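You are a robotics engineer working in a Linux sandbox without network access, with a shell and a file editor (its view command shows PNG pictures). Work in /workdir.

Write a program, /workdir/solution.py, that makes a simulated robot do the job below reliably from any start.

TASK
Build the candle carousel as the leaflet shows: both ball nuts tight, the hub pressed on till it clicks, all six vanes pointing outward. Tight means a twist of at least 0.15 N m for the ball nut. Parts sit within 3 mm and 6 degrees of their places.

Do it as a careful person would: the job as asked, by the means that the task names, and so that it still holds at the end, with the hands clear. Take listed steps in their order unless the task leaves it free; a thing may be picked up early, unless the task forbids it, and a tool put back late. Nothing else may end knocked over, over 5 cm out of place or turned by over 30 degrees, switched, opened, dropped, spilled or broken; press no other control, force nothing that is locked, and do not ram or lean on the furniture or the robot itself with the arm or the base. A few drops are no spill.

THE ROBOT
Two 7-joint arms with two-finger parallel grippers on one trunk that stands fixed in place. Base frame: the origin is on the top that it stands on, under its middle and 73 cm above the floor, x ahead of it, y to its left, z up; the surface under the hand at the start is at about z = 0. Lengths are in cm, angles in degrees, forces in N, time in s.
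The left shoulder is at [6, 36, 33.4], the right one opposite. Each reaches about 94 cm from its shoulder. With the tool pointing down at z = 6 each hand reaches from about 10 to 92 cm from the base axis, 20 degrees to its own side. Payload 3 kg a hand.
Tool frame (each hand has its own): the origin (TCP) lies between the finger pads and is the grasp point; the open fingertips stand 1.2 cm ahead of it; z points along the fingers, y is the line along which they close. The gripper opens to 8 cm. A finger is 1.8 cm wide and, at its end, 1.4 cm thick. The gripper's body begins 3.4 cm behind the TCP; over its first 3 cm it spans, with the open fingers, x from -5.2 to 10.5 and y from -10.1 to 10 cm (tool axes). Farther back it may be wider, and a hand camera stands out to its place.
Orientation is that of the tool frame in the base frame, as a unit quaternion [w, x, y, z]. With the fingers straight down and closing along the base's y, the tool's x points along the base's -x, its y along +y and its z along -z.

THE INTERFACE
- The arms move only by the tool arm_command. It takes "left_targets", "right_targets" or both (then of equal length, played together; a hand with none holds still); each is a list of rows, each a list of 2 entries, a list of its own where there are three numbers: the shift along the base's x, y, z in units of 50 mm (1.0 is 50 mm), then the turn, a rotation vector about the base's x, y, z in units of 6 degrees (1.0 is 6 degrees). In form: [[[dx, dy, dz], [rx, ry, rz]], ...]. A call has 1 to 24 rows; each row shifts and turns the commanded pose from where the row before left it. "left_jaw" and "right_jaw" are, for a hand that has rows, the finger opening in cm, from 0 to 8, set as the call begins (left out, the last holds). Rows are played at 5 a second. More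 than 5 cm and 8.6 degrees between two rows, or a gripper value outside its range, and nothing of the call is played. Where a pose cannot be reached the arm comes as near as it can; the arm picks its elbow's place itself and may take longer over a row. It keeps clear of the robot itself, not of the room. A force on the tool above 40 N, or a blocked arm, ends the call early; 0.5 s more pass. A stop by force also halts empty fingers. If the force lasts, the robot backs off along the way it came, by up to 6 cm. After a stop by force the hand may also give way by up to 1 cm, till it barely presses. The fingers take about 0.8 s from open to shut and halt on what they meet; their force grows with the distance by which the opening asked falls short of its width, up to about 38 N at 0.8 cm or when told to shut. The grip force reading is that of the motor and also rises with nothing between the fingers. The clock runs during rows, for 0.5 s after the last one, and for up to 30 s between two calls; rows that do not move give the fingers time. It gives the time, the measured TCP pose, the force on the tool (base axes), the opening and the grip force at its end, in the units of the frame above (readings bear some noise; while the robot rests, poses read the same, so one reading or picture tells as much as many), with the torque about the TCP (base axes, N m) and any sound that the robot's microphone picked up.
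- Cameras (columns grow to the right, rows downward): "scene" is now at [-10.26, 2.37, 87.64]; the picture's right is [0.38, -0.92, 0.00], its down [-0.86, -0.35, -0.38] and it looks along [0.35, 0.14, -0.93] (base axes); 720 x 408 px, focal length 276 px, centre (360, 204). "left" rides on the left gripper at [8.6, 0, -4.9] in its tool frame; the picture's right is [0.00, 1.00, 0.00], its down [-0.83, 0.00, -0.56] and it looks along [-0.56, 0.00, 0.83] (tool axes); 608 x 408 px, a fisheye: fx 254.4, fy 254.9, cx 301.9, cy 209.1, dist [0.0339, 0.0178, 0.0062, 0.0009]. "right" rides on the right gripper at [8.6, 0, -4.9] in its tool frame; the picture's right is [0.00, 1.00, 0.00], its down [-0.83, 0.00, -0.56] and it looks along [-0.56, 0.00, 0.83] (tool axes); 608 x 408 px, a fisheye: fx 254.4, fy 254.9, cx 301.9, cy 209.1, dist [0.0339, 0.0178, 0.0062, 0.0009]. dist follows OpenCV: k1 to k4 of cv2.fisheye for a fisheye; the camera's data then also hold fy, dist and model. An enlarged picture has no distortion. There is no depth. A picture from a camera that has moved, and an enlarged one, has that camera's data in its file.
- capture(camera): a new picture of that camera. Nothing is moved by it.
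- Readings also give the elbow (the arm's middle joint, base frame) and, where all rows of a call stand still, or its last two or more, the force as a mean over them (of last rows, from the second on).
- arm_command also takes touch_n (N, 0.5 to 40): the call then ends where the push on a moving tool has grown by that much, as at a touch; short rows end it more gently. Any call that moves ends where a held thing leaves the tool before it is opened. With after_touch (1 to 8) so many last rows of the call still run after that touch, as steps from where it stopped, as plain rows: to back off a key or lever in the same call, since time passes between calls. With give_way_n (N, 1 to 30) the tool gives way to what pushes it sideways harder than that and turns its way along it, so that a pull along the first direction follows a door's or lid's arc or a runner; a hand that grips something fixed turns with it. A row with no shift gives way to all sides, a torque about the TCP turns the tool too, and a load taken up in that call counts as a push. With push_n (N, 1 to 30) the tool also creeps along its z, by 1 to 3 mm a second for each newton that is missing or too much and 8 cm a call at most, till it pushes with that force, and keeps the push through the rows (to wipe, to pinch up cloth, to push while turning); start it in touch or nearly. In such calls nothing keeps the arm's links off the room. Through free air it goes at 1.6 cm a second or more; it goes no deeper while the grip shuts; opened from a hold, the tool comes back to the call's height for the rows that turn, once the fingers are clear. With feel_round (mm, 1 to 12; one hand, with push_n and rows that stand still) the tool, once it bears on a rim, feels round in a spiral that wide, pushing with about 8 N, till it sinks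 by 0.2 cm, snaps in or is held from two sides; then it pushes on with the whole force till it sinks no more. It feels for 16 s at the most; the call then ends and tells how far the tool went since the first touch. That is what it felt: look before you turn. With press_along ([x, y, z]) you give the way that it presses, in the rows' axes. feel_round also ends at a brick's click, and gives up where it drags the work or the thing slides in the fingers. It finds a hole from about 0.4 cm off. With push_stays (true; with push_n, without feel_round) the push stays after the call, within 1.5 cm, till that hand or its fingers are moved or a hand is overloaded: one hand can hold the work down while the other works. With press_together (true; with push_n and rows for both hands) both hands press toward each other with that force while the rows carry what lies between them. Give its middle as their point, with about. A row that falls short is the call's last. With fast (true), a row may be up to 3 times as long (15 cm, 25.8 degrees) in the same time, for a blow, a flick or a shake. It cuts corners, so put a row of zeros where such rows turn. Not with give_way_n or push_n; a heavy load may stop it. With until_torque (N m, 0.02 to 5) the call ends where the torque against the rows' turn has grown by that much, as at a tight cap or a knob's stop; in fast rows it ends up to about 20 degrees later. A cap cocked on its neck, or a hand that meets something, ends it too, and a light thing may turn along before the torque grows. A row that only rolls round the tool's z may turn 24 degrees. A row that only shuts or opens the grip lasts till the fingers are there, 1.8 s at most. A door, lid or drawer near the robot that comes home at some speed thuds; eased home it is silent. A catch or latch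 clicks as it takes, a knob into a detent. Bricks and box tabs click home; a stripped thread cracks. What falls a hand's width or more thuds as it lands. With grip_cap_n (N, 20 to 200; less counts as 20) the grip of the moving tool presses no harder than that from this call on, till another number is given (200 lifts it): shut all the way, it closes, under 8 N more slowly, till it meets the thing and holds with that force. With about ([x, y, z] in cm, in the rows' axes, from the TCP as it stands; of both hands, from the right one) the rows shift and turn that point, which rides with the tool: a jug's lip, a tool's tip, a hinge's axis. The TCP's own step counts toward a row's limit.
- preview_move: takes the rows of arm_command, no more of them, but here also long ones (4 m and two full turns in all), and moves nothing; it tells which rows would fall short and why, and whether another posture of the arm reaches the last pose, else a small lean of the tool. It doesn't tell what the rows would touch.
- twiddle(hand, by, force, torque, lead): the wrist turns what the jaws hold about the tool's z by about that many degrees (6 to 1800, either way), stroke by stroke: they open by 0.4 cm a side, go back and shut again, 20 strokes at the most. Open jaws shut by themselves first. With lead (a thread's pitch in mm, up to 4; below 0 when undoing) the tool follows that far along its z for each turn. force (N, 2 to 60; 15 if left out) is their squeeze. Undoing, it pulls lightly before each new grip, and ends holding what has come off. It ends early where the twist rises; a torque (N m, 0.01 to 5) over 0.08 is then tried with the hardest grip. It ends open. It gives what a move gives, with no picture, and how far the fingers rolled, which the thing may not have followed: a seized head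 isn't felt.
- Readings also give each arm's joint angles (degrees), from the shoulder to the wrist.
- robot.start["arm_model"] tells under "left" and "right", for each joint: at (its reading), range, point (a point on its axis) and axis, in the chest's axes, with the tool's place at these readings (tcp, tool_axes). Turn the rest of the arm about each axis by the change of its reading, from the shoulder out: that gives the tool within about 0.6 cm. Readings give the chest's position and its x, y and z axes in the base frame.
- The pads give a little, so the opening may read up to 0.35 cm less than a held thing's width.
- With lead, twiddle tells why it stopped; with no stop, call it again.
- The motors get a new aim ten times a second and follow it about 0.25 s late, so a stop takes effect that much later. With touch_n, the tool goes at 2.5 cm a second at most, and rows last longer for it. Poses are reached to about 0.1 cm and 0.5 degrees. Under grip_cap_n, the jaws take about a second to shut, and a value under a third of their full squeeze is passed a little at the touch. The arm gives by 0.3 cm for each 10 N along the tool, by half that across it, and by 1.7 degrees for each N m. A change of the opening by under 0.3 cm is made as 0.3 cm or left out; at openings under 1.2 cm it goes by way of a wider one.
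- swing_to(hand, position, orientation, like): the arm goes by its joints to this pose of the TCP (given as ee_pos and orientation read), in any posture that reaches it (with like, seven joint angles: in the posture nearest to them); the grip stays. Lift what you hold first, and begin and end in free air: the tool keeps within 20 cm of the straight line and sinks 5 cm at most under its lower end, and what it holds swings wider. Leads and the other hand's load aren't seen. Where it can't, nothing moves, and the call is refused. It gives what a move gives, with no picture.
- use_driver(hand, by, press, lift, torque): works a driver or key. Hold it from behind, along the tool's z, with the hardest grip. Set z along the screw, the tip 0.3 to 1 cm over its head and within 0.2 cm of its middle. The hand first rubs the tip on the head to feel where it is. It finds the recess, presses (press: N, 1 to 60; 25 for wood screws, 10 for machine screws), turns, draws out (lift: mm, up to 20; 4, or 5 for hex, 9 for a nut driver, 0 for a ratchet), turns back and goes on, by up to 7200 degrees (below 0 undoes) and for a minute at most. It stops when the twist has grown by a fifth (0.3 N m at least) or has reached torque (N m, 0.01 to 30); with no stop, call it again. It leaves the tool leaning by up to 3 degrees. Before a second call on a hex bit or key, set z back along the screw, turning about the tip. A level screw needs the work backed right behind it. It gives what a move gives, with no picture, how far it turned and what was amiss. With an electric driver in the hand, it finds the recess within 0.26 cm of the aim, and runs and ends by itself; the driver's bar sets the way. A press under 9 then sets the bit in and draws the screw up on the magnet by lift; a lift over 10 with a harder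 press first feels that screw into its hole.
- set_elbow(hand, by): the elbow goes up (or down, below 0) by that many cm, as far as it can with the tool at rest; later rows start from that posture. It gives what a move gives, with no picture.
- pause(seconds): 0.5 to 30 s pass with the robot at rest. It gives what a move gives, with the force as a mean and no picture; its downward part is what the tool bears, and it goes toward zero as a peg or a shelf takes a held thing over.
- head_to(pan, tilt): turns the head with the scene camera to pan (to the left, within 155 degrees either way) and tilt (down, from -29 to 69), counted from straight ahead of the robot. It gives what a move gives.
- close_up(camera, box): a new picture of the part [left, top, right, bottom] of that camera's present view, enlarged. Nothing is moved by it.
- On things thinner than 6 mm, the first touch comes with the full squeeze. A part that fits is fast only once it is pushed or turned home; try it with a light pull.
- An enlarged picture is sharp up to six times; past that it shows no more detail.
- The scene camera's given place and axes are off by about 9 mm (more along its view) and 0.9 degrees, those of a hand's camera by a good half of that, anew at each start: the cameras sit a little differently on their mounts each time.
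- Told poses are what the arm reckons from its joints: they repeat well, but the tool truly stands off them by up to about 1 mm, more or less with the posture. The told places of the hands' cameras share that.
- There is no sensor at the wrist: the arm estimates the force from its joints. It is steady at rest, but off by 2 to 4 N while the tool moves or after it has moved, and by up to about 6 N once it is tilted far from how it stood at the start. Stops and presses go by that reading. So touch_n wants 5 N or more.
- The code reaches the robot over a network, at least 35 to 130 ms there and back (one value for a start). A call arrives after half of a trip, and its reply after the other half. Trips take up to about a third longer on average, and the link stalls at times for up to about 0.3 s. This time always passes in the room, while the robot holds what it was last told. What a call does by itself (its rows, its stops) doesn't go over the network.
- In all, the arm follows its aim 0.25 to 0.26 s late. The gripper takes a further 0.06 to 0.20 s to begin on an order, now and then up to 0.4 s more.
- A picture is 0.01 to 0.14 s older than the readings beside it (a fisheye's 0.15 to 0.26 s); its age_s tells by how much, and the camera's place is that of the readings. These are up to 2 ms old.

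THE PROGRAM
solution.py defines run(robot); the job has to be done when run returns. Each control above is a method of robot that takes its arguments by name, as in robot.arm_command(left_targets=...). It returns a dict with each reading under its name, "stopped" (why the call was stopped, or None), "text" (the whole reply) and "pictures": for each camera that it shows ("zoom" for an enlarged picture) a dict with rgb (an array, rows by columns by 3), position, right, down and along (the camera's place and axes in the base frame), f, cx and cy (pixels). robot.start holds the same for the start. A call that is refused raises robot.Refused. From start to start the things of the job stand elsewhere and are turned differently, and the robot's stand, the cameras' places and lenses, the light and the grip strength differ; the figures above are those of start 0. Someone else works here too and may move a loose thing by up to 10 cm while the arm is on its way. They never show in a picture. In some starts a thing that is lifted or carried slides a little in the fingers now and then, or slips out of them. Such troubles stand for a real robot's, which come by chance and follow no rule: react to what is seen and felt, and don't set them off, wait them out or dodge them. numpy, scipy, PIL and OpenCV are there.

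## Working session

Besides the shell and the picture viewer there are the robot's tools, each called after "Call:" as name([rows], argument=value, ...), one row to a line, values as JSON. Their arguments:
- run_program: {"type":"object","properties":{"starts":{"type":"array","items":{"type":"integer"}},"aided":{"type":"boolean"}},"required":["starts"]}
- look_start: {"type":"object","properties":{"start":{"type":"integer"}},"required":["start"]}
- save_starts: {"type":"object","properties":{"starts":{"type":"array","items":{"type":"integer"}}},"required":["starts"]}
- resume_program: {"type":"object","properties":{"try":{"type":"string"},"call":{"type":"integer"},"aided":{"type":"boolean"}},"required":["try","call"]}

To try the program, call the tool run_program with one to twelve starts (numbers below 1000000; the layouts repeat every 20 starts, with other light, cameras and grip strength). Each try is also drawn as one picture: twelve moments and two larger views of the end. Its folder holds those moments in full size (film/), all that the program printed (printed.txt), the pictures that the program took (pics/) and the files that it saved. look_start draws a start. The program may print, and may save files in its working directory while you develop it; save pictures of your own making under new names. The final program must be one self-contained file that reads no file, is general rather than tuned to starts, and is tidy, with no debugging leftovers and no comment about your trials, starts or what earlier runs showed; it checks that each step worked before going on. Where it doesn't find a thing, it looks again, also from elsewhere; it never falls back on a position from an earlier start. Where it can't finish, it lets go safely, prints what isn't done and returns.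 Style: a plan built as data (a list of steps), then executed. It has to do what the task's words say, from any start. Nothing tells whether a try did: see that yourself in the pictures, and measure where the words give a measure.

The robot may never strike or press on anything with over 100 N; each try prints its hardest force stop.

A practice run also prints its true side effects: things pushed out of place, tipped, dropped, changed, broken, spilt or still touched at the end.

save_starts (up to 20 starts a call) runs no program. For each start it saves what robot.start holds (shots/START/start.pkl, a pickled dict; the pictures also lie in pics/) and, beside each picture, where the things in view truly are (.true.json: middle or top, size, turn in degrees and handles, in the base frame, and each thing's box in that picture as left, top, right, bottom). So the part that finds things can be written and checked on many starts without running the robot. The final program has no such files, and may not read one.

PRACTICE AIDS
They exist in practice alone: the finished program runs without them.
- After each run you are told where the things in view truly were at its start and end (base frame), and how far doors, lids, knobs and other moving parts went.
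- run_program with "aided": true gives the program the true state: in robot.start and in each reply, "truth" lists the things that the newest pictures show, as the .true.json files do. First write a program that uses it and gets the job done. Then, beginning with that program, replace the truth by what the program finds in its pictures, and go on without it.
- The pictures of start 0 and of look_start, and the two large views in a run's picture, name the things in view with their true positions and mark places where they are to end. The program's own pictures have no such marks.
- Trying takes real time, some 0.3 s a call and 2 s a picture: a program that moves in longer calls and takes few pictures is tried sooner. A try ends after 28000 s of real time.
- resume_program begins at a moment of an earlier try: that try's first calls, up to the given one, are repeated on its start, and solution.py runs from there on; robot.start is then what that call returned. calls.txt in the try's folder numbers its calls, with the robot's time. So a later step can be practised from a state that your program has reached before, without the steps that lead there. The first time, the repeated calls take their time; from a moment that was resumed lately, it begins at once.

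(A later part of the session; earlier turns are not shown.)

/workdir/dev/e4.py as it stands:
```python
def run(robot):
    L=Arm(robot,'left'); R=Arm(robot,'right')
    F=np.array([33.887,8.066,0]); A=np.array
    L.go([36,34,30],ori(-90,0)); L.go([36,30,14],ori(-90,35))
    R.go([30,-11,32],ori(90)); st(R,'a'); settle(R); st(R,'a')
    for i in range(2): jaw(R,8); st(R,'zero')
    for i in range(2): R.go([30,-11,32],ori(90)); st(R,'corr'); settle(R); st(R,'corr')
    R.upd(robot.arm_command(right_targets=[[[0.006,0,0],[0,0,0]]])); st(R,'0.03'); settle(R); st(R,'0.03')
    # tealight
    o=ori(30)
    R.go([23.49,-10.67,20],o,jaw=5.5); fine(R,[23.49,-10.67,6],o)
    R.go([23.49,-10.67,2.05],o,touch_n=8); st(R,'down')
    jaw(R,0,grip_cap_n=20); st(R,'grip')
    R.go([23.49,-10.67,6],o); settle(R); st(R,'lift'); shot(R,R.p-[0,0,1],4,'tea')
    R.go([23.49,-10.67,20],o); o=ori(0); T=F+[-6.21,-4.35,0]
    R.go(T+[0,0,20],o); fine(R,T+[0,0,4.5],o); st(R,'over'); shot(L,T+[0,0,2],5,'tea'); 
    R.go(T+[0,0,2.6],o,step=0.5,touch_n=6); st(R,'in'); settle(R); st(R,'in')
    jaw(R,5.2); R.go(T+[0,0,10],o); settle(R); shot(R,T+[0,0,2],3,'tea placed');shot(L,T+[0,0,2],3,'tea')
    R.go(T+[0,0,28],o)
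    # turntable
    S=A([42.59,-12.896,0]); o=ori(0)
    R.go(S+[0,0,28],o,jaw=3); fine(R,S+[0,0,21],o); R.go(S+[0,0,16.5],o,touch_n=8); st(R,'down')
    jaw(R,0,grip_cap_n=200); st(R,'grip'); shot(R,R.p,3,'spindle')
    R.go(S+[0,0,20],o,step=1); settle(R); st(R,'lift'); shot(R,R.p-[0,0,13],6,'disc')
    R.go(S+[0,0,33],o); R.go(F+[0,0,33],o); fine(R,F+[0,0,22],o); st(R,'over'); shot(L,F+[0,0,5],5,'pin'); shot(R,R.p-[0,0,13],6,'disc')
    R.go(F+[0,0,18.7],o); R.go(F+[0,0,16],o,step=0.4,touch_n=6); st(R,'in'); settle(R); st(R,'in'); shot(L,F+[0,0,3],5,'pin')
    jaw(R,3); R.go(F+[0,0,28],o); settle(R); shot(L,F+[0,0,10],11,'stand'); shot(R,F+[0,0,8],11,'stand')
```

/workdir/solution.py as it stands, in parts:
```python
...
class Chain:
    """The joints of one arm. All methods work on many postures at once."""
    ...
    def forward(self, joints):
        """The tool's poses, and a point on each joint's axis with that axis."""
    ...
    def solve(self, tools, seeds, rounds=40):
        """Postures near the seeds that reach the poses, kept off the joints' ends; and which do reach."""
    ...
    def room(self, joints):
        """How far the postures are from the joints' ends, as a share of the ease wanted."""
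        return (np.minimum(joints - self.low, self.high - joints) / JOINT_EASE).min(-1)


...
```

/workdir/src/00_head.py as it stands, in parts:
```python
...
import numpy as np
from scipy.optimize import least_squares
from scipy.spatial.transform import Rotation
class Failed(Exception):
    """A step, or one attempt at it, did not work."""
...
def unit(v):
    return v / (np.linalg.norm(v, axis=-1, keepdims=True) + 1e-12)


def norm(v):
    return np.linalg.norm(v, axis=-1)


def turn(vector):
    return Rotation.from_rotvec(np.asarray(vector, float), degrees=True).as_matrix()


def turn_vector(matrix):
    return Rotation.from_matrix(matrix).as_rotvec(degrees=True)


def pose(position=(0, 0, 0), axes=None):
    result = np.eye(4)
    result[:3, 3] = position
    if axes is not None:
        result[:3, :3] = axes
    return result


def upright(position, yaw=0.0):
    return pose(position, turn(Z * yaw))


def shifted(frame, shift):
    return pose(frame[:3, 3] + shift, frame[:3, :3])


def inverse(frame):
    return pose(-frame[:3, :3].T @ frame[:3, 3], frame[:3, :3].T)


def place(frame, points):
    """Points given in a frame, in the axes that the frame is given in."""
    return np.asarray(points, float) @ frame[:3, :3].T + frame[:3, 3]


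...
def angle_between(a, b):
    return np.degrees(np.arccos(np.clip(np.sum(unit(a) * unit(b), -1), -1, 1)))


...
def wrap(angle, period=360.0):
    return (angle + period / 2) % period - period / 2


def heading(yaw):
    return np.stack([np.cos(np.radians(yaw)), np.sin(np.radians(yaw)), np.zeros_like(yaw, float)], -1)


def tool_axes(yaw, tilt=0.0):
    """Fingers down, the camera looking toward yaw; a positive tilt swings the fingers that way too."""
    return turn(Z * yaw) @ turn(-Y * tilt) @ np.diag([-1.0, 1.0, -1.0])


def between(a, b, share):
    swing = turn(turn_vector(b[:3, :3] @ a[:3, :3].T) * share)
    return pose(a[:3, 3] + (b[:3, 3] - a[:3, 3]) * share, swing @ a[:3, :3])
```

View /tmp/a.png

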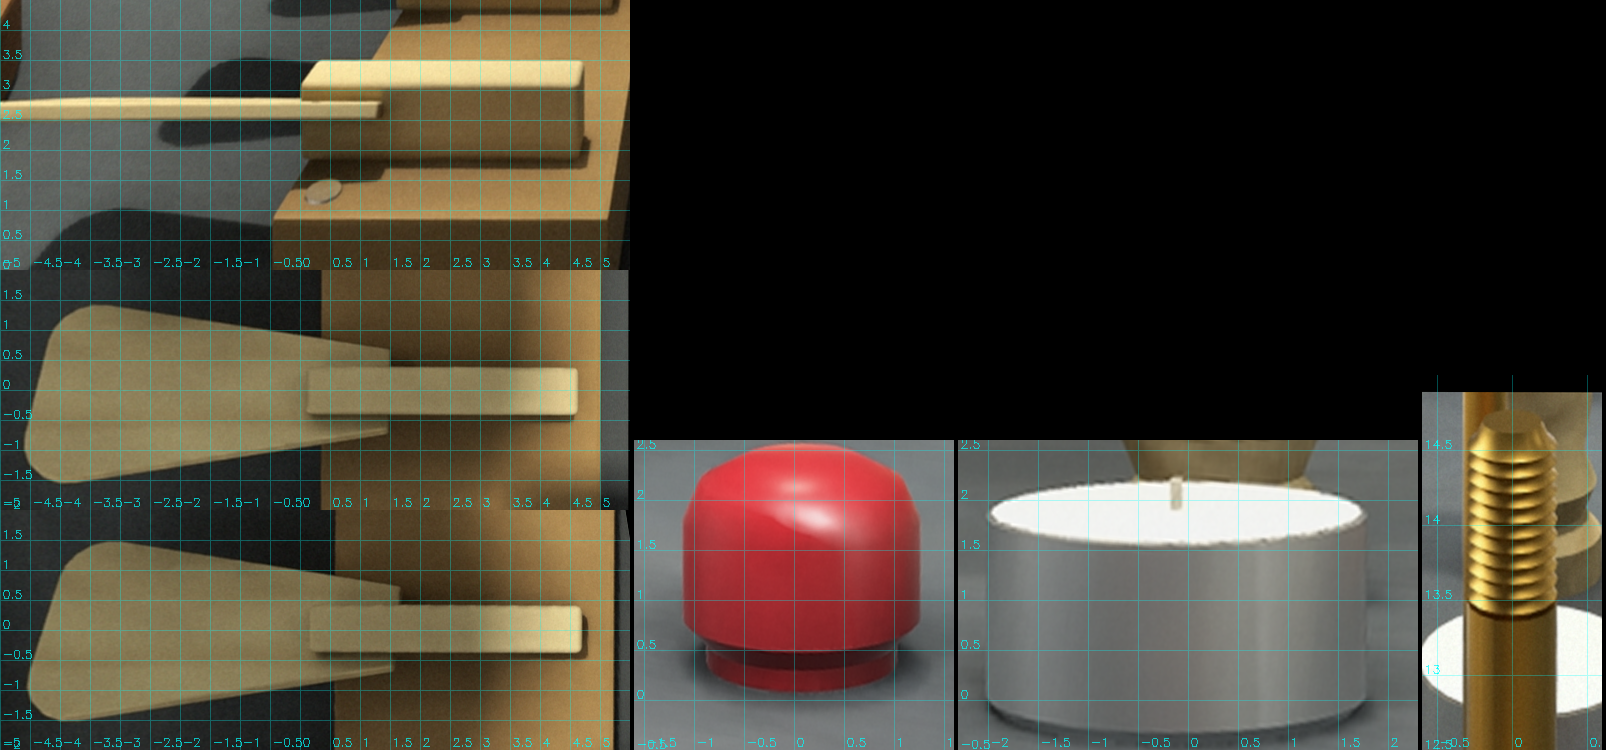

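View /tmp/b.png

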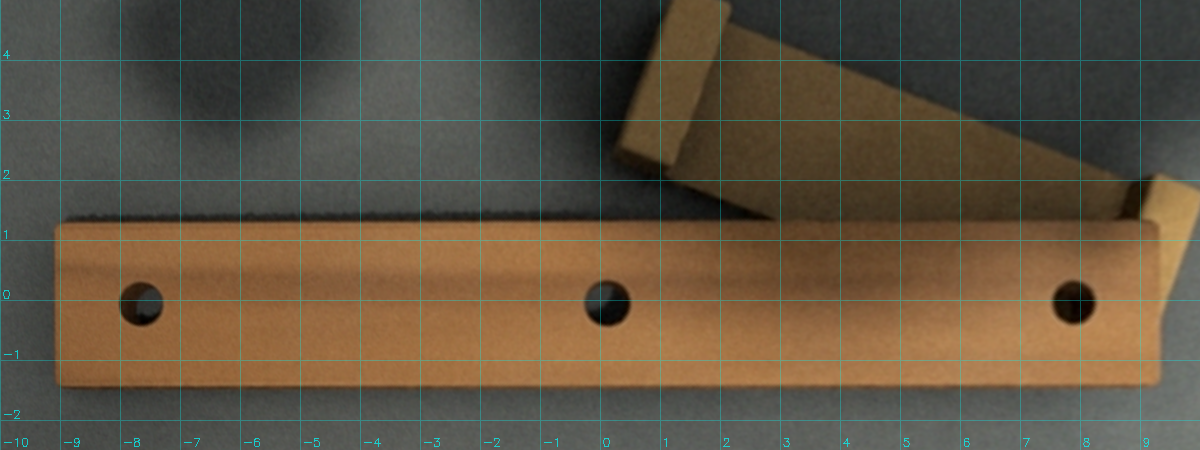

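```bash
cd /workdir/src; cat > 10_kit.py <<'EOF'

# ---------------------------------------------------------------------------- solids

def spaced(a, b, spacing):
    """Points along the line from a to b."""
    a, b = np.asarray(a, float), np.asarray(b, float)
    count = max(1, int(np.ceil(norm(b - a) / spacing)))
    return a + (np.arange(count)[:, None] + 0.5) / count * (b - a)


def edge_rows(points, tangents, one_face, other_face, sharp):
    """Edge points, one to a row, each with its direction, its two faces' normals and its sharpness."""
    columns = np.broadcast_arrays(points, tangents, one_face, other_face)
    flag = np.full(columns[0].shape[:-1] + (1,), float(sharp))
    return np.concatenate([*columns, flag], -1).reshape(-1, 13)


def around(radius, spacing):
    count = int(np.clip(2 * np.pi * radius / spacing, 16, 160))
    return heading(np.arange(count) * 360.0 / count)


class Turned:
    """A solid turned about an upright axis; the profile lists (radius, height) from the bottom up."""

    def __init__(self, profile, at=(0, 0)):
        self.profile = np.array([(0, profile[0][1]), *profile, (0, profile[-1][1])], float)
        self.frame = pose((*at, 0))
        radius = self.profile[:, 0].max()
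        self.bounds = np.array([(-radius, -radius, profile[0][1]), (radius, radius, profile[-1][1])])

    def holds(self, points):
        radii, heights = self.profile[1:-1].T
        radius = np.interp(points[..., 2], heights + 1e-6 * np.arange(len(heights)), radii, left=0, right=0)
        return norm(points[..., :2]) < radius

    def surface(self, spacing):
        rings = np.vstack([self.profile] + [spaced(a, b, spacing) for a, b in zip(self.profile, self.profile[1:])
                                            if norm(b - a) > spacing])
        counts = np.maximum(1, np.ceil(2 * np.pi * rings[:, 0] / spacing).astype(int) + 2 * (rings[:, 0] > 0))
        return np.vstack([heading(np.arange(n) * 360.0 / n) * r + z * Z for (r, z), n in zip(rings, counts)])

    def edges(self, spacing):
        along = unit(np.diff(self.profile, axis=0))
        rows = []

        def normal(k, outward):
            return outward * along[k, 1] - Z * along[k, 0]

        for k, (radius, height) in enumerate(self.profile[1:-1]):
            out = around(radius, spacing)
            if along[k, 0] * along[k + 1, 1] > along[k, 1] * along[k + 1, 0]:
                rows.append(edge_rows(out * radius + Z * height, np.cross(Z, out), normal(k, out),
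                                      normal(k + 1, out), along[k] @ along[k + 1] < 0.3))
        yaws = np.arange(0, 360, 6.0)
        for k in np.flatnonzero(along[:, 1] > 0.1):
            line = spaced(self.profile[k], self.profile[k + 1], spacing)[:, None]
            out = heading(yaws)
            rows.append(edge_rows(out * line[..., :1] + Z * line[..., 1:], out * along[k, 0] + Z * along[k, 1],
                                  normal(k, heading(yaws - 3)), normal(k, heading(yaws + 3)), False))
        return np.vstack(rows)


class Prism:
    """A convex outline, given anticlockwise, drawn out between two heights of its own frame."""

    def __init__(self, outline, low, high, frame=np.eye(4)):
        self.corners = np.array([(x, y, 0) for x, y in outline], float)
        self.sides = np.roll(self.corners, -1, 0) - self.corners
        self.normals = unit(np.cross(self.sides, Z))
        self.low, self.high, self.frame = low, high, frame
        self.bounds = np.array([self.corners.min(0) + Z * low, self.corners.max(0) + Z * high])

    def holds(self, points):
        within = (points @ self.normals.T < np.sum(self.corners * self.normals, 1)).all(-1)
        return within & (points[..., 2] > self.low) & (points[..., 2] < self.high)

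    def surface(self, spacing):
        rim = np.vstack([self.corners] + [spaced(a, a + s, spacing) for a, s in zip(self.corners, self.sides)])
        steps = [np.linspace(a, b, int((b - a) / spacing) + 2) for a, b in self.bounds.T]
        grid = np.array(list(itertools.product(steps[0], steps[1], [(self.low + self.high) / 2])))
        face = grid[self.holds(grid)] * (X + Y)
        return np.vstack([rim + Z * z for z in steps[2]] + [face + Z * self.high])

    def edges(self, spacing):
        rows = []
        for corner, side, normal, before in zip(self.corners, self.sides, self.normals, np.roll(self.normals, 1, 0)):
            line = spaced(corner, corner + side, spacing)
            rows.append(edge_rows(line + Z * self.high, unit(side), normal, Z, True))
            rows.append(edge_rows(line + Z * self.low, unit(side), normal, -Z, True))
            rows.append(edge_rows(spaced(corner + Z * self.low, corner + Z * self.high, spacing), Z,
                                  before, normal, before @ normal < 0.3))
        return np.vstack(rows)


def block(xs, ys, zs, frame=np.eye(4)):
    return Prism([(xs[0], ys[0]), (xs[1], ys[0]), (xs[1], ys[1]), (xs[0], ys[1])], *zs, frame)


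def bore(x, y, z, radius):
    """The mouth of a round hole in a top face."""
    return Turned([(radius, z - 1), (radius, z)], (x, y))


def edges_in_part(solid, spacing):
    rows = solid.edges(spacing)
    rows[:, :12] = (rows[:, :12].reshape(-1, 3) @ solid.frame[:3, :3].T).reshape(-1, 12)
    rows[:, :3] += solid.frame[:3, 3]
    return rows


class Shape:
    """Some solids with holes in their top faces."""

    def __init__(self, solids, holes=(), grain=0.15, spacing=0.5):
        self.solids, self.holes = solids, holes
        self.cloud = np.vstack([place(s.frame, s.surface(spacing)) for s in solids])
        rows = [edges_in_part(s, grain) for s in solids]
        for hole in holes:
            mouth = edges_in_part(hole, grain * 0.6)
            mouth = mouth[mouth[:, 11] > 0.99]
            mouth[:, 6:9] = Z
            rows.append(mouth)
        self.edges = np.vstack(rows)

    def holds(self, points):
        return np.any([s.holds(place(inverse(s.frame), points)) for s in self.solids], 0)

    def hollow(self, points):
        return np.any([s.holds(place(inverse(s.frame), points)) for s in self.holes] + [points[..., 0] > np.inf], 0)

    def boxes(self, frame):
        """Each solid's bounding box as (its middle's pose, half its size)."""
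        return [(frame @ s.frame @ pose(s.bounds.mean(0)), np.diff(s.bounds, axis=0)[0] / 2) for s in self.solids]


def hand_shape(gap):
    """The gripper in its tool frame, as (fingers, all behind them)."""
    fingers = []
    for side in (1, -1):
        def across(a, b):
            return sorted((side * (gap / 2 + a), side * (gap / 2 + b)))
        fingers += [Prism([(-0.6, -0.9), (0.9, -0.9), (1.2, -0.55), (1.2, 0.55), (0.9, 0.9), (-0.6, 0.9)],
                          *across(0, 1.4), pose(axes=np.column_stack([Z, X, Y]))),
                    block((-1, 1), across(0.9, 2.1), (-1.9, -0.6)),
                    block((-1.05, 1.05), across(1.1, 2.7), (-3.3, -1.9))]
    return fingers, HAND_BODY


HAND_BODY = [
    block((-2.1, 2.1), (-10.2, 10.2), (-7, -3.35)),
    block((-2.7, 2.7), (-10.2, 10.2), (-12, -7)),
    block((-5.2, -2), (-1.6, 1.6), (-8.5, -4.4)),
    block((-1.2, 1.2), (-1.3, 1.3), (-2.9, 0.0), pose((8.1, 0, -5.2), turn(Y * -34))),
    block((0, 6.5), (-0.6, 0.6), (-0.6, 0.6), pose((2.3, 0, -9.4), turn(Y * -22))),
    block((-4.2, 4.2), (-4.2, 4.2), (-17, -10.4)),
    block((0, 9), (-2.6, 2.6), (-15, -10.3), upright((0, 0, 0), -135)),
]


# ---------------------------------------------------------------------------- the kit

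@dataclass(eq=False)
class Kind:
    """A sort of part. Its frame has z up when built in, with the origin at its lowest point."""
    name: str
    count: int
    colour: str
    shape: Shape
    repeat: float
    stances: list
    top: float = field(init=False)

    def __post_init__(self):
        self.top = self.shape.cloud[:, 2].max()


@dataclass(eq=False)
class Stance:
    """A way of resting: the part's pose over the table, and the height of the face to look for."""
    frame: np.ndarray
    face: float
    repeat: float


def standing(height, face, repeat=0):
    return Stance(pose(Z * height), face, repeat)


FOOT_TOP, ROD_OFFSET, ROD_TOP = 2.0, 7.8, 14.7
CUPS = [(x, y) for x in (-4.35, 4.35) for y in (-6.21, 6.21)]
DISC_TOP, TREE_OFFSET, TREE_PEG = 3.15, 2.87, 1.0
HUB_TOP, SLOT_OFFSET, VANE_TAB = 1.8, 1.62, 1.5
ROD = [(0.3, FOOT_TOP), (0.3, ROD_TOP - 0.18), (0.2, ROD_TOP)]
BLADE = [(2.5, -0.8), (7.7, -1.75), (8.25, -1.65), (8.55, -1.15), (8.55, 1.15), (8.25, 1.65), (7.7, 1.75), (2.5, 0.8)]

FOOT = Kind("foot", 1, "brown", Shape(
    [Turned([(10.3, 0), (10.3, FOOT_TOP)]), Turned(ROD, (-ROD_OFFSET, 0)), Turned(ROD, (ROD_OFFSET, 0))],
    [bore(0, 0, FOOT_TOP, 0.31)] + [bore(x, y, FOOT_TOP, 1.96) for x, y in CUPS], grain=0.35, spacing=0.6),
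    180, [standing(0, FOOT_TOP)])
TEALIGHT = Kind("tealight", 4, "white", Shape([Turned([(1.9, 0), (1.9, 1.9)])]), 0, [standing(0, 1.9)])
TURNTABLE = Kind("turntable", 1, "white", Shape(
    [Turned([(4.52, DISC_TOP - 1.2), (4.52, DISC_TOP)]),
     Turned([(0.75, DISC_TOP), (0.75, 10.4), (0.42, 10.9), (0.3, 10.9), (0.3, 17.8), (0.17, 18.0)]),
     Turned([(0.15, 0), (0.28, 0.2), (0.28, DISC_TOP - 1.2)])],
    [bore(x, 0, DISC_TOP, 0.52) for x in (-TREE_OFFSET, TREE_OFFSET)], grain=0.25),
    180, [standing(0.3, 0.3 + DISC_TOP)])
TREE = Kind("tree", 2, "green", Shape(
    [Turned([(0.48, 0), (0.48, TREE_PEG), (1.25, TREE_PEG), (1.25, 2.1), (0.88, 3.0), (1.1, 3.0), (0.58, 4.5),
             (0.8, 4.5), (0.1, 6.15)])]),
    0, [standing(0.4, 3.4)])
PILLAR = Kind("pillar", 2, "pale", Shape(
    [Turned([(1.29, 0), (1.29, 0.8), (1.0, 1.2), (1.2, 1.8), (1.0, 2.4), (1.1, 3.5), (1.1, 7.0), (1.0, 8.1),
             (1.2, 8.7), (1.0, 9.3), (1.29, 9.7), (1.29, 10.5)])], [bore(0, 0, 10.5, 0.47)]),
    0, [standing(0, 10.5)])
BEAM = Kind("beam", 1, "brown", Shape(
    [block((-9.25, 9.25), (-1.4, 1.4), (0, 1))], [bore(x, 0, 1, 0.37) for x in (-ROD_OFFSET, 0, ROD_OFFSET)],
    grain=0.25),
    180, [standing(0.4, 1.4, 180)])
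NUT = Kind("ball nut", 2, "red", Shape(
    [Turned([(1.0, 0), (1.0, 0.3), (1.2, 0.55), (1.2, 1.55), (1.0, 1.95), (0.5, 2.2)])], grain=0.12),
    0, [standing(0, 1.6)])
HUB = Kind("hub", 1, "red", Shape(
    [Turned([(2.6, 0), (2.6, HUB_TOP)]), Turned([(0.7, HUB_TOP), (0.72, 3.55), (0.3, 4.2)])],
    [block((SLOT_OFFSET - 0.62, SLOT_OFFSET + 0.62), (-0.26, 0.26), (HUB_TOP - 1, HUB_TOP), upright((0, 0, 0), yaw))
     for yaw in range(0, 360, 60)]),
    60, [standing(0, HUB_TOP)])
VANE = Kind("vane", 6, "pale", Shape(
    [block((-0.8, 3.9), (-0.4, 0.4), (VANE_TAB, VANE_TAB + 1.2)),
     Prism(BLADE, -0.1, 0.1, pose(Z * (VANE_TAB + 0.6), turn(X * 30))),
     block((-0.58, 0.58), (-0.23, 0.23), (0, VANE_TAB))], spacing=0.35),
    360, [standing(0.4, 3.1, 360)])

EOF
cat > 20_vision.py <<'EOF'

# ---------------------------------------------------------------------------- pictures

class View:
    """A picture with its camera. The camera's pose is the told one, put right by its mounting error."""

    def __init__(self, picture, mounting=np.eye(4), blinds=()):
        axes = np.column_stack([picture["right"], picture["down"], picture["along"]])
        self.told = pose(picture["position"], Rotation.from_matrix(axes).as_matrix())
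        self.camera = self.told @ mounting
        self.focal = np.array([picture["f"], picture.get("fy", picture["f"])])
        self.dist = picture.get("dist")
        self.centre = np.array([picture["cx"], picture["cy"]]) - 0.5
        self.rgb = picture["rgb"]
        self.size = np.array(self.rgb.shape[1::-1])
        self.blinds = blinds
        self.blurred = {}

    @property
    def eye(self):
        return self.camera[:3, 3]

    def project(self, points):
        local = (points - self.eye) @ self.camera[:3, :3]
        if self.dist is None:
            return local[..., :2] / np.maximum(local[..., 2:], 1e-3) * self.focal + self.centre
        off_axis = norm(local[..., :2]) + 1e-9
        angle = np.arctan2(off_axis, local[..., 2])
        bent = angle * np.polyval([*self.dist[::-1], 1], angle ** 2)
        return local[..., :2] * (bent / off_axis)[..., None] * self.focal + self.centre

    def shows(self, points, border=3):
        """Which points lie in the picture and are not behind the hand."""
        pixels = self.project(points)
        seen = ((pixels > border) & (pixels < self.size - 1 - border)).all(-1)
        if self.dist is not None:
            seen &= norm(pixels - self.centre) < 0.46 * self.size[0]
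        for middle, half in self.blinds:
            start = place(inverse(middle), self.eye)
            way = place(inverse(middle), points) - start + 1e-9
            near, far = (-half - 0.1 - start) / way, (half + 0.1 - start) / way
            enter, leave = np.minimum(near, far).max(-1), np.maximum(near, far).min(-1)
            seen &= ~((enter < leave) & (enter < 1) & (leave > 0))
        return seen

    def pixels_per_cm(self, point):
        toward = unit(point - self.eye)
        sideways = unit(np.cross(toward, self.camera[:3, 1]))
        return norm(self.project(point + 0.1 * sideways) - self.project(point)) * 10

    def sample(self, image, pixels):
        flat = pixels.reshape(-1, 2).astype(np.float32)
        padded = np.zeros((-(-len(flat) // 1000) * 1000, 2), np.float32)
        padded[:len(flat)] = flat
        values = cv2.remap(image, padded.reshape(-1, 1000, 2), None, cv2.INTER_LINEAR,
                           borderMode=cv2.BORDER_REPLICATE)
        return values.reshape(-1, *image.shape[2:])[:len(flat)].reshape(*pixels.shape[:-1], *image.shape[2:])

    def tones(self, blur):
        """Brightness and two colour differences, weighted so that colour edges stand out from shadows."""
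        if blur not in self.blurred:
            mix = np.array([[0.33, 0.34, 0.33], [1.2, -1.2, 0], [0.6, 0.6, -1.2]], np.float32)
            self.blurred[blur] = cv2.GaussianBlur(self.rgb.astype(np.float32) @ mix.T, (0, 0), blur)
        return self.blurred[blur]


def outline(view, shape, frame, others=()):
    """The edges of a shape that show in the view, as points and directions in the shape's frame."""
    rows = shape.edges
    toward = place(inverse(frame), view.eye) - rows[:, :3]
    one, other = (np.sum(rows[:, k:k + 3] * toward, 1) > 0 for k in (6, 9))
    chosen = (one != other) | (one & (rows[:, 12] > 0))
    points, tangents, toward = rows[chosen, :3], rows[chosen, 3:6], toward[chosen]
    world = place(frame, points)
    rays = points[:, None] + unit(toward)[:, None] * np.r_[0.2:3:0.2, 3:14:0.5][:, None]
    hidden = shape.holds(rays).any(1) | (world[:, 2] < -0.5) | ~view.shows(world)
    for thing in others:
        hidden |= thing.kind.shape.holds(place(inverse(thing.frame) @ frame, rays)).any(1)
    return points[~hidden], tangents[~hidden]


def edge_normals(view, points, tangents):
    pixels = view.project(points)
    along = unit(view.project(points + 0.01 * tangents) - pixels)
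    return pixels, along, along[..., ::-1] * (1, -1)


def contrast(step, level):
    """How clearly a step between two tones is an edge, from 0 to 1."""
    strength = norm(step) / (1.5 + 0.03 * level)
    return strength ** 2 / (strength ** 2 + 1.5)


def nearest_edges(view, points, tangents, reach):
    """Where the picture has an edge across each point, within reach pixels; its normal and weight."""
    pixels, along, normals = edge_normals(view, points, tangents)
    steps = np.arange(-reach - 1, reach + 1.01, 0.5)
    strip = pixels[:, None] + steps[:, None] * normals[:, None]
    tones = np.mean([view.sample(view.tones(0.8), strip + k * along[:, None]) for k in (-1.5, 0, 1.5)], 0)
    change, steps = tones[:, 2:] - tones[:, :-2], steps[1:-1]
    slope = norm(change)
    peaks = (slope[:, 1:-1] >= slope[:, 2:]) & (slope[:, 1:-1] >= slope[:, :-2])
    merit = peaks * slope[:, 1:-1] * np.exp(-(steps[1:-1] / reach) ** 2)
    rows, best = np.arange(len(points)), merit.argmax(1) + 1
    before, at, after = (slope[rows, best + k] for k in (-1, 0, 1))
    offset = steps[best] + np.clip(0.25 * (before - after) / np.minimum(before - 2 * at + after, -1e-6), -0.5, 0.5)
    weights = contrast(change[rows, best], tones[rows, best + 1, 0]) * (merit.max(1) > 0)
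    return pixels + offset[:, None] * normals, normals, weights


def edge_score(view, points, tangents, blur):
    """How well the picture's edges follow each of many sets of points, from 0 to 1."""
    pixels, along, normals = edge_normals(view, points, tangents)
    tones = view.tones(blur)
    a, b, c, d = (view.sample(tones, pixels + blur * way) for way in (normals, -normals, along, -along))
    across, lengthwise = norm(a - b) ** 2, norm(c - d) ** 2
    return (contrast((a - b) / 2, a[..., 0]) * np.maximum(across - lengthwise, 0) / (across + lengthwise + 1e-6)).mean(-1)


@dataclass
class Freedom:
    """How a pose may differ from the one expected: shifts and turns about a pivot, with their likely sizes."""
    pivot: np.ndarray
    spread: np.ndarray
    search: np.ndarray

    def apply(self, change, frame):
        return self.pivot @ pose(change[:3], turn(change[3:])) @ inverse(self.pivot) @ frame


@dataclass
class Sighting:
    frame: np.ndarray
    match: float


def coarse_search(view, shape, frame, freedom, others):
    """The change of pose, out of a grid within the freedom's search range, that best meets the edges."""
    points, tangents = outline(view, shape, frame, others)
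    if len(points) < 12:
        return np.zeros(6)
    every = -(-len(points) // 140)
    local = inverse(freedom.pivot) @ frame
    points, tangents = place(local, points[::every]), tangents[::every] @ local[:3, :3].T
    scale = view.pixels_per_cm(place(freedom.pivot, points.mean(0)))
    lever = np.r_[1, 1, 1, [np.radians(norm(np.cross(axis, points)).mean()) for axis in (X, Y, Z)]]
    spans = freedom.search * lever * scale
    step = 1.5
    while np.prod(2 * np.ceil(spans / step) + 1) > 2500:
        step *= 1.15
    centres = [np.zeros(6)]
    while True:
        ticks = [np.arange(-n, n + 1) * step / scale / arm for n, arm in zip(np.ceil(spans / step), lever)]
        changes = np.vstack([centre + np.array(list(itertools.product(*ticks))) for centre in centres])
        axes = freedom.pivot[:3, :3] @ turn(changes[:, 3:])
        moved = points @ axes.transpose(0, 2, 1) + place(freedom.pivot, changes[:, :3])[:, None]
        scores = edge_score(view, moved, tangents @ axes.transpose(0, 2, 1), round(max(1.0, 0.6 * step) * 2) / 2)
        scores -= 0.02 * np.sum((changes / np.maximum(freedom.search, 1e-6)) ** 2, 1)
        if step <= 1.5:
            return changes[scores.argmax()]
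        centres = changes[np.argsort(-scores)[:6]]
        spans, step = np.minimum(spans, step / 2), step / 2


def fit(views, shape, frame, freedom, others=()):
    """The pose near the expected one in which the shape's edges meet those of the pictures."""
    change = coarse_search(views[0], shape, frame, freedom, others)
    match = 0.0
    for reach in (5, 4, 3, 2.5, 2):
        now, found = freedom.apply(change, frame), []
        for view in views:
            points, tangents = outline(view, shape, now, others)
            if len(points) >= 12:
                found.append((view, points, *nearest_edges(view, place(now, points), tangents @ now[:3, :3].T, reach)))
        if not found:
            return Sighting(frame, 0.0)

        def misses(trial):
            moved = freedom.apply(trial, frame)
            return np.concatenate([np.sum((view.project(place(moved, points)) - pixels) * normals, 1)
                                   for view, points, pixels, normals, _ in found])

        weights = np.concatenate([item[-1] for item in found])
        change = settle(misses, change, weights, freedom.spread, reach / 4)
        match = np.mean(weights * (abs(misses(change)) < 1.2))
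    return Sighting(freedom.apply(change, frame), match)


def settle(misses, values, weights, spread, tolerance):
    """Robust least squares for values that are expected near zero; those with no spread stay zero."""
    values, free = values.copy(), np.flatnonzero(spread)
    miss = misses(values)
    slopes = np.column_stack([(misses(values + 1e-3 * np.eye(len(values))[k]) - miss) / 1e-3 for k in free])
    step = np.zeros(len(free))
    for _ in range(6):
        trust = weights / (1 + ((miss + slopes @ step) / tolerance) ** 2) * 25 / len(miss) / 0.4 ** 2
        stiffness = slopes.T @ (slopes * trust[:, None]) + np.diag(spread[free] ** -2.0)
        step = -np.linalg.solve(stiffness, slopes.T @ (trust * miss) + values[free] / spread[free] ** 2)
    values[free] += step
    return values

EOF
cat > 40_arm.py <<'EOF'

# ---------------------------------------------------------------------------- room to move

@dataclass(eq=False)
class Thing:
    kind: Kind
    frame: np.ndarray
    built: bool = False

    @property
    def position(self):
        return self.frame[:3, 3]

    def cloud(self):
        return place(self.frame, self.kind.shape.cloud)


def boxes_of(solids, frame=np.eye(4)):
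    return [(frame @ s.frame @ pose(s.bounds.mean(0)), np.diff(s.bounds, axis=0)[0] / 2) for s in solids]


CORNERS = np.array(list(itertools.product((-1, 1), repeat=3)))
FINGER_ALLOWANCE = 0.6


class Space:
    """What one arm has to keep clear of: points on things, a floor, bounds, and the rest of the robot."""

    def __init__(self, points, floor, bounds, limbs, base):
        self.points = np.asarray(points, np.float32).reshape(-1, 3)
        self.floor, self.bounds, self.limbs, self.base = floor, bounds, limbs, base

    def box_gaps(self, tools, boxes, points):
        """For each tool pose, the least distance from boxes riding on the tool to the points or the floor."""
        gaps = np.full(len(tools), 10.0)
        for middle, half in boxes:
            frames = tools @ middle
            lowest = frames[:, 2, 3] - abs(frames[:, 2, :3]) @ half
            gaps = np.minimum(gaps, lowest - self.floor)
            reach = norm(half) + 3
            near = points[((points > frames[:, :3, 3].min(0) - reach) & (points < frames[:, :3, 3].max(0) + reach)).all(1)]
            if len(near):
                local = (near - frames[:, None, :3, 3].astype(np.float32)) @ frames[:, :3, :3].astype(np.float32)
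                out = abs(local) - half.astype(np.float32)
                distance = np.sqrt((np.maximum(out, 0) ** 2).sum(-1)) + np.minimum(out.max(-1), 0)
                gaps = np.minimum(gaps, distance.min(1))
        return np.minimum(gaps, 3)

    def hand_gaps(self, tools, opening, load=()):
        """The hand's room at each tool pose. Fingers are meant to come closer than its body."""
        fingers, body = hand_shape(opening)
        gaps = []
        for some in np.array_split(tools, -(-len(tools) // 24)):
            gaps.append(np.minimum.reduce([
                self.box_gaps(some, boxes_of(fingers), self.points) + FINGER_ALLOWANCE,
                self.box_gaps(some, boxes_of(body) + list(load), self.points),
                self.box_gaps(some, boxes_of(body[:3]), self.base) + FINGER_ALLOWANCE]))
        corners = np.vstack([place(middle, CORNERS * half) for middle, half in boxes_of(body)])
        corners = corners @ tools[:, :3, :3].transpose(0, 2, 1) + tools[:, None, :3, 3]
        return np.minimum(np.concatenate(gaps), self.ball_gaps(corners, 0, False))

    def ball_gaps(self, centres, radii, with_things=True):
        gaps = np.minimum(centres - self.bounds[0], self.bounds[1] - centres)[..., :2].min(-1)
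        gaps = np.minimum(gaps, (norm(centres[..., None, :] - self.limbs[0]) - self.limbs[1]).min(-1))
        if with_things:
            gaps = np.minimum(gaps, centres[..., 2] - self.floor)
            if len(self.points):
                gaps = np.minimum(gaps, cKDTree(self.points).query(centres, distance_upper_bound=12)[0])
        return (gaps - radii).min(-1)


def limb_balls(chain, joints):
    """Balls that enclose an arm from the shoulder to the wrist, in each posture: (centres, radii)."""
    tools, points, axes = chain.forward(joints)
    elbow, wrist = points[:, 3], points[:, 4]
    knuckle = tools[:, :3, 3] - 20.7 * tools[:, :3, 2]
    balls = [(points[:, 0] + (points[:, 2] - points[:, 0]) * share, 8) for share in (0.3, 0.55, 0.8)]
    balls += [(elbow + axes[:, 3] * side, 7.5) for side in (-5, 5)]
    balls += [(elbow + (wrist - elbow) * share, 8.5) for share in (0.25, 0.45, 0.65, 0.8)]
    balls += [(wrist + axes[:, 5] * side, 5.8) for side in (-8, 0, 8)]
    balls += [(knuckle + tools[:, :3, 2] * side, 5) for side in (-4, 2)]
    return np.stack([centre for centre, _ in balls], 1), np.array([radius for _, radius in balls], float)


def column(xy, radius, height):
    return place(pose((*xy, 0)), Turned([(radius, 0), (radius, height)]).surface(1.2))


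# ---------------------------------------------------------------------------- the arms

class Arm:
    def __init__(self, cell, side):
        start = cell.robot.start
        self.cell, self.robot, self.side = cell, cell.robot, side
        self.chain = Chain(start["arm_model"][side], pose(start["chest position"], np.array(start["chest axes"]).T))
        self.outward = np.sign(self.chain.shoulder[1])
        self.lens = start["pictures"][side]
        self.mount = inverse(self.tool) @ View(self.lens).told
        self.mounting = np.eye(4)
        self.held, self.grip = None, None

    # readings

    @property
    def tool(self):
        w, x, y, z = self.cell.reading[self.side + "_orientation"]
        return pose(self.cell.reading[self.side + "_ee_pos"], Rotation.from_quat([x, y, z, w]).as_matrix())

    @property
    def joints(self):
        return np.array(self.cell.reading[self.side + "_joint angles"], float)

    @property
    def gap(self):
        return self.cell.reading[self.side + "_finger_gap"]

    @property
    def force(self):
        return np.array(self.cell.reading[self.side + "_wrist_force"], float)

    # pictures

    def view_of(self, picture):
        fingers, body = hand_shape(self.gap)
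        return View(picture, self.mounting, boxes_of(fingers + body[:1], self.tool))

    def look(self, points=None):
        """A picture, enlarged to the given points where they lie close enough together."""
        if points is not None:
            wide = View(self.lens)
            wide.camera = self.tool @ self.mount @ self.mounting
            pixels = wide.project(points)
            middle = (pixels.min(0) + pixels.max(0)) / 2
            half = np.maximum(np.ptp(pixels, axis=0) / 2 + 8, 45)
            low, high = np.maximum(middle - half, (75, 0)), np.minimum(middle + half, wide.size - (75, 0))
            if (high - low).min() > 40 and (high - low).max() < 380:
                box = [int(v) for v in (*low, *high)]
                return self.view_of(self.robot.close_up(camera=self.side, box=box)["pictures"]["zoom"])
        return self.view_of(self.robot.capture(camera=self.side)["pictures"][self.side])

    # straight moves

    def rows_to(self, goal, step=3.0, swivel=6.0):
        shift = goal[:3, 3] - self.tool[:3, 3]
        swing = turn_vector(goal[:3, :3] @ self.tool[:3, :3].T)
        count = max(1, int(np.ceil(max(norm(shift) / step, norm(swing) / swivel))))
        return [[(shift / count / 5).tolist(), (swing / count / 6).tolist()]] * count

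    def play(self, rows, jaw=None, **options):
        """Plays rows; tells why the arm was stopped, if it was."""
        if jaw is not None:
            options[self.side + "_jaw"] = float(np.clip(jaw, 0, 8))
        for first in range(0, len(rows), 24):
            reply = self.cell.call("arm_command", **{self.side + "_targets": rows[first:first + 24]}, **options)
            if reply["stopped"]:
                return reply["stopped"]
        return None

    def move(self, goal, step=3.0, rest=0, **options):
        return self.play(self.rows_to(goal, step) + [STILL] * rest, **options)

    def move_exactly(self, goal, step=2.0):
        """Moves through free air and works off what the joints' friction leaves over."""
        for _ in range(4):
            if self.move(goal, step, rest=2):
                raise Failed("the hand met something")
            if norm(goal[:3, 3] - self.tool[:3, 3]) < 0.04:
                return
        if norm(goal[:3, 3] - self.tool[:3, 3]) > 0.3:
            raise Failed("the arm fell short")

    def can_reach(self, *goals):
        rows, now = [], self.tool
        for goal in goals:
            rows.append([((goal[:3, 3] - now[:3, 3]) / 5).tolist(), (turn_vector(goal[:3, :3] @ now[:3, :3].T) / 6).tolist()])
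            now = goal
        return "fall short" not in self.robot.preview_move(**{self.side + "_targets": rows})["text"]

    def set_jaw(self, opening, **options):
        self.play([STILL] * 2, jaw=opening, **options)

    # moves by the joints

    def load(self):
        return boxes_of(self.held.kind.shape.solids, self.grip) if self.held else []

    def gaps(self, space, joints, opening=None, load=None):
        tools = self.chain.forward(joints)[0]
        hand = space.hand_gaps(tools, self.gap if opening is None else opening, self.load() if load is None else load)
        return np.minimum(hand, space.ball_gaps(*limb_balls(self.chain, joints)))

    def postures(self, tools):
        """For each pose, first guesses with the wrist turned several ways, solved: (index, joints)."""
        way = tools[:, :3, 3] - 15 * tools[:, :3, 2] - self.chain.shoulder
        swing = np.degrees(np.arctan2(way[:, 1], way[:, 0])) * self.chain.axes[0, 2]
        yaw = np.degrees(np.arctan2(-tools[:, 0, 1], tools[:, 1, 1])) * self.chain.axes[0, 2]
        seeds, index = [], []
        for k in range(len(tools)):
            near = norm(way[k, :2]) < 36
            for wrist in (0, -70, 70, -125, 125) if near else (0, -30, 30):
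                bend = (5, 160, 0) if near and tools[k, 2, 3] < 18 else (0, 130, 45)
                seeds.append([swing[k], bend[0], 0, bend[1], wrist, bend[2], wrap(swing[k] - yaw[k] + wrist + 45) - 45])
                index.append(k)
        joints, reached = self.chain.solve(tools[index], np.array(seeds))
        return np.array(index)[reached], joints[reached]

    def route(self, goal):
        """Postures that lead to the goal posture along clear straight lines between the joints."""
        space, start = self.cell.space(self), self.joints
        ends = np.array([start, goal])
        end_tools, end_gaps = self.chain.forward(ends)[0], self.gaps(space, ends)

        def is_clear(a, b):
            sweep = abs(b - a) @ (0.9, 0.9, 0.6, 0.8, 0.45, 0.45, 0.2)
            path = a + np.linspace(0, 1, int(sweep / 3) + 3)[:, None] * (b - a)
            tools = self.chain.forward(path)[0]
            tips = tools[:, :3, 3]
            chord = tips[0] + np.linspace(0, 1, len(tips))[:, None] * (tips[-1] - tips[0])
            if norm(tips - chord).max() > 14 or tips[:, 2].min() < tips[[0, -1], 2].min() - 3.5:
                return False
            from_ends = norm(tips[:, None] - end_tools[:, :3, 3]) + 0.1 * angle_between(tools[:, None, :3, 0], end_tools[:, :3, 0])
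            wanted = np.minimum(TRAVEL_ROOM, (np.minimum(end_gaps, TRAVEL_ROOM) - 0.4 + 0.15 * from_ends).min(1))
            return all((self.gaps(space, path[k::3]) >= wanted[k::3]).all() for k in (1, 0, 2))

        if is_clear(start, goal):
            return [goal]
        random = np.random.default_rng(0)
        nodes, verdicts = list(ends), {(0, 1): False}
        for attempt in range(4):
            tools, seeds = [], []
            for k in range(60):
                share = (0, 1, random.uniform())[k % 3]
                tool = between(end_tools[0], end_tools[1], share)
                away = unit((tool[:3, 3] - self.chain.shoulder) * (X + Y))
                rise = random.uniform(2, max(10, 38 - tool[2, 3]))
                sideways = (away * random.uniform(0, 1) + random.normal(0, 0.4, 3) * (X + Y)) * (4 + 5 * attempt) * (k > 12)
                tools.append(shifted(tool, Z * rise + sideways))
                seeds.append(start + share * (goal - start) + random.normal(0, 8 * attempt, 7))
            joints = self.chain.solve(np.array(tools), np.array(seeds), 12)[0]
            nodes += list(joints[self.gaps(space, joints) > np.clip(end_gaps.min(), 1, TRAVEL_ROOM)])
            costs = abs(np.array(nodes)[:, None] - np.array(nodes)).max(-1) + 25
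            for _ in range(60):
                for (a, b), clear in verdicts.items():
                    costs[a, b] = costs[b, a] = costs[a, b] if clear else 0
                previous = dijkstra(costs, indices=0, return_predecessors=True)[1]
                if previous[1] < 0:
                    break
                way = [1]
                while way[0] != 0:
                    way.insert(0, previous[way[0]])
                for a, b in zip(way, way[1:]):
                    if (a, b) not in verdicts:
                        verdicts[a, b] = is_clear(nodes[a], nodes[b])
                    if not verdicts[a, b]:
                        break
                else:
                    return [nodes[k] for k in way[1:]]
        raise Failed("there is no clear way for the arm")

    def travel(self, goal, tool=None):
        """Goes to a posture by the joints, in short swings, and comes to rest there."""
        stations, now = [], self.joints
        for via in self.route(goal):
            count = int(np.ceil((abs(via - now) / (70, 50, 70, 50, 70, 60, 120)).max()))
            stations += [now + (via - now) * (k + 1) / count for k in range(count)]
            now = via
        for joints in stations:
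            target = tool if tool is not None and joints is stations[-1] else self.chain.forward(joints)[0][0]
            x, y, z, w = Rotation.from_matrix(target[:3, :3]).as_quat().tolist()
            reply = self.cell.call("swing_to", hand=self.side, position=target[:3, 3].tolist(),
                                   orientation=[w, x, y, z], like=joints.tolist())
            if reply["stopped"]:
                raise Failed("the arm met something on its way")
        self.cell.call("pause", seconds=0.5)

    def go(self, *tools):
        """Travels to the first of these poses that the arm reaches with room to spare."""
        space = self.cell.space(self)
        for tool in tools:
            joints = self.postures(tool[None])[1]
            if len(joints):
                merit = np.minimum(self.chain.room(joints), 1) - abs(joints - self.joints).max(1) / 300
                merit -= abs(joints[:, 4]) / 200 + 10 * (self.gaps(space, joints) < TRAVEL_ROOM)
                if merit.max() > -5:
                    return self.travel(joints[merit.argmax()], tool)
        raise Failed("the arm finds no free place there")

    def park(self):
        place_ = self.chain.shoulder * (X + Y) + (33, 3 * self.outward, 54)
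        if norm(self.tool[:3, 3] - place_) > 3:
            self.go(pose(place_, tool_axes(0)))


STILL = [[0.0, 0.0, 0.0], [0.0, 0.0, 0.0]]
TRAVEL_ROOM = 2.2

EOF
sed -i 's/^from scipy.optimize import least_squares/from scipy.sparse.csgraph import dijkstra\nfrom scipy.spatial import cKDTree/' 00_head.py
cat > 50_cell.py <<'EOF'

# ---------------------------------------------------------------------------- the work place

class Cell:
    """The robot with what it knows of the table."""

    def __init__(self, robot):
        self.robot, self.reading = robot, robot.start
        self.things, self.floor = [], UNSEEN_HEIGHT
        self.bounds = np.array([(-35.0, -62.0, 0.0), (80.0, 62.0, 0.0)])
        self.left, self.right = self.arms = Arm(self, "left"), Arm(self, "right")

    def call(self, name, **arguments):
        try:
            self.reading = getattr(self.robot, name)(**arguments)
        except self.robot.Refused as refusal:
            raise Failed(f"{name} was refused: {refusal}") from refusal
        return self.reading

    def other(self, arm):
        return self.left if arm is self.right else self.right

    def space(self, arm, without=(), parked=False):
        other = self.other(arm)
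        things = [t for t in self.things if t not in without and t is not arm.held]
        points = [t.cloud() for t in things] + [column((0, 0), 6.5, 14), column(other.chain.shoulder[:2], 10, 40)]
        centres, radii = limb_balls(other.chain, other.joints)
        hand = place(other.tool, [(0, 0, -3), (0, -6, -7), (0, 6, -7), (6, 0, -7)])
        mast = spaced((-4, 0, 10), (-10, 0, 95), 6)
        limbs = [(mast, np.full(len(mast), 6.0))]
        if not parked:
            limbs += [(centres[0], radii + 2), (hand, np.full(len(hand), 8.0))]
        limbs = np.vstack([c for c, _ in limbs]), np.concatenate([r for _, r in limbs])
        return Space(np.vstack(points), self.floor, self.bounds, limbs, column(arm.chain.shoulder[:2], 9.0, 40).astype(np.float32))


UNSEEN_HEIGHT = 27.0

EOF
cd ..; cat > dev/hooks.py <<'EOF'

# ======== development hooks
import pickle, time, traceback
np.set_printoptions(precision=2,suppress=True,linewidth=170)
LOGF=open('log.txt','w'); SHOTS=[]
def say(*a): print(*[round(float(x),2) if isinstance(x,float) else x for x in a],file=LOGF,flush=True)
def keep(view,tag,**kw):
    d=dict(view.__dict__); d['blurred']={}; d['rgb']=cv2.imencode('.png',view.rgb)[1]
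    with open('shots.pkl','ab') as f: pickle.dump(dict(tag=tag,view=d,**kw),f)
STD=('left_','right_','t:','chest','head pan','left joints','right joints')
def st(a,tag=''):
    r=a.cell.reading; h=a.side
    say(tag,'t',r['t'],a.tool[:3,3],'F',a.force,'T',r[h+'_wrist_torque'],'gap',a.gap,r[h+'_grip_force'],[l[:150] for l in r['text'].split('\n') if not l.startswith(STD)])
EOF
cat > dev/e7.py <<'EOF'
def run(robot):
    cell=Cell(robot)
    for a in cell.arms:
        if a.tool[2,3]<36: a.move(shifted(a.tool,Z*(36-a.tool[2,3])))
    cell.left.park()
    for a in (cell.right,cell.left):
        s=a.outward
        for xyz,yaw,tilt in ([((38,-18,38),0,-15),((36,3,36),90,-10)] if s<0 else [((38,34,38),0,-15),((36,10,36),-90,-10)]):
            a.go(pose(xyz,tool_axes(yaw,tilt))); say(a.joints,cell.reading['t']); keep(a.look(),'survey',side=a.side,tool=a.tool)
        if s<0: a.park()
EOF
cat > tools/b.sh <<'EOF'
#!/bin/bash
cd /workdir; cat src/*.py dev/hooks.py "$@" > solution.py; python3 -m py_compile solution.py; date
EOF
chmod +x tools/b.sh; tools/b.sh dev/e7.py
```

```text
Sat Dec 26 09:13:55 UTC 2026
```

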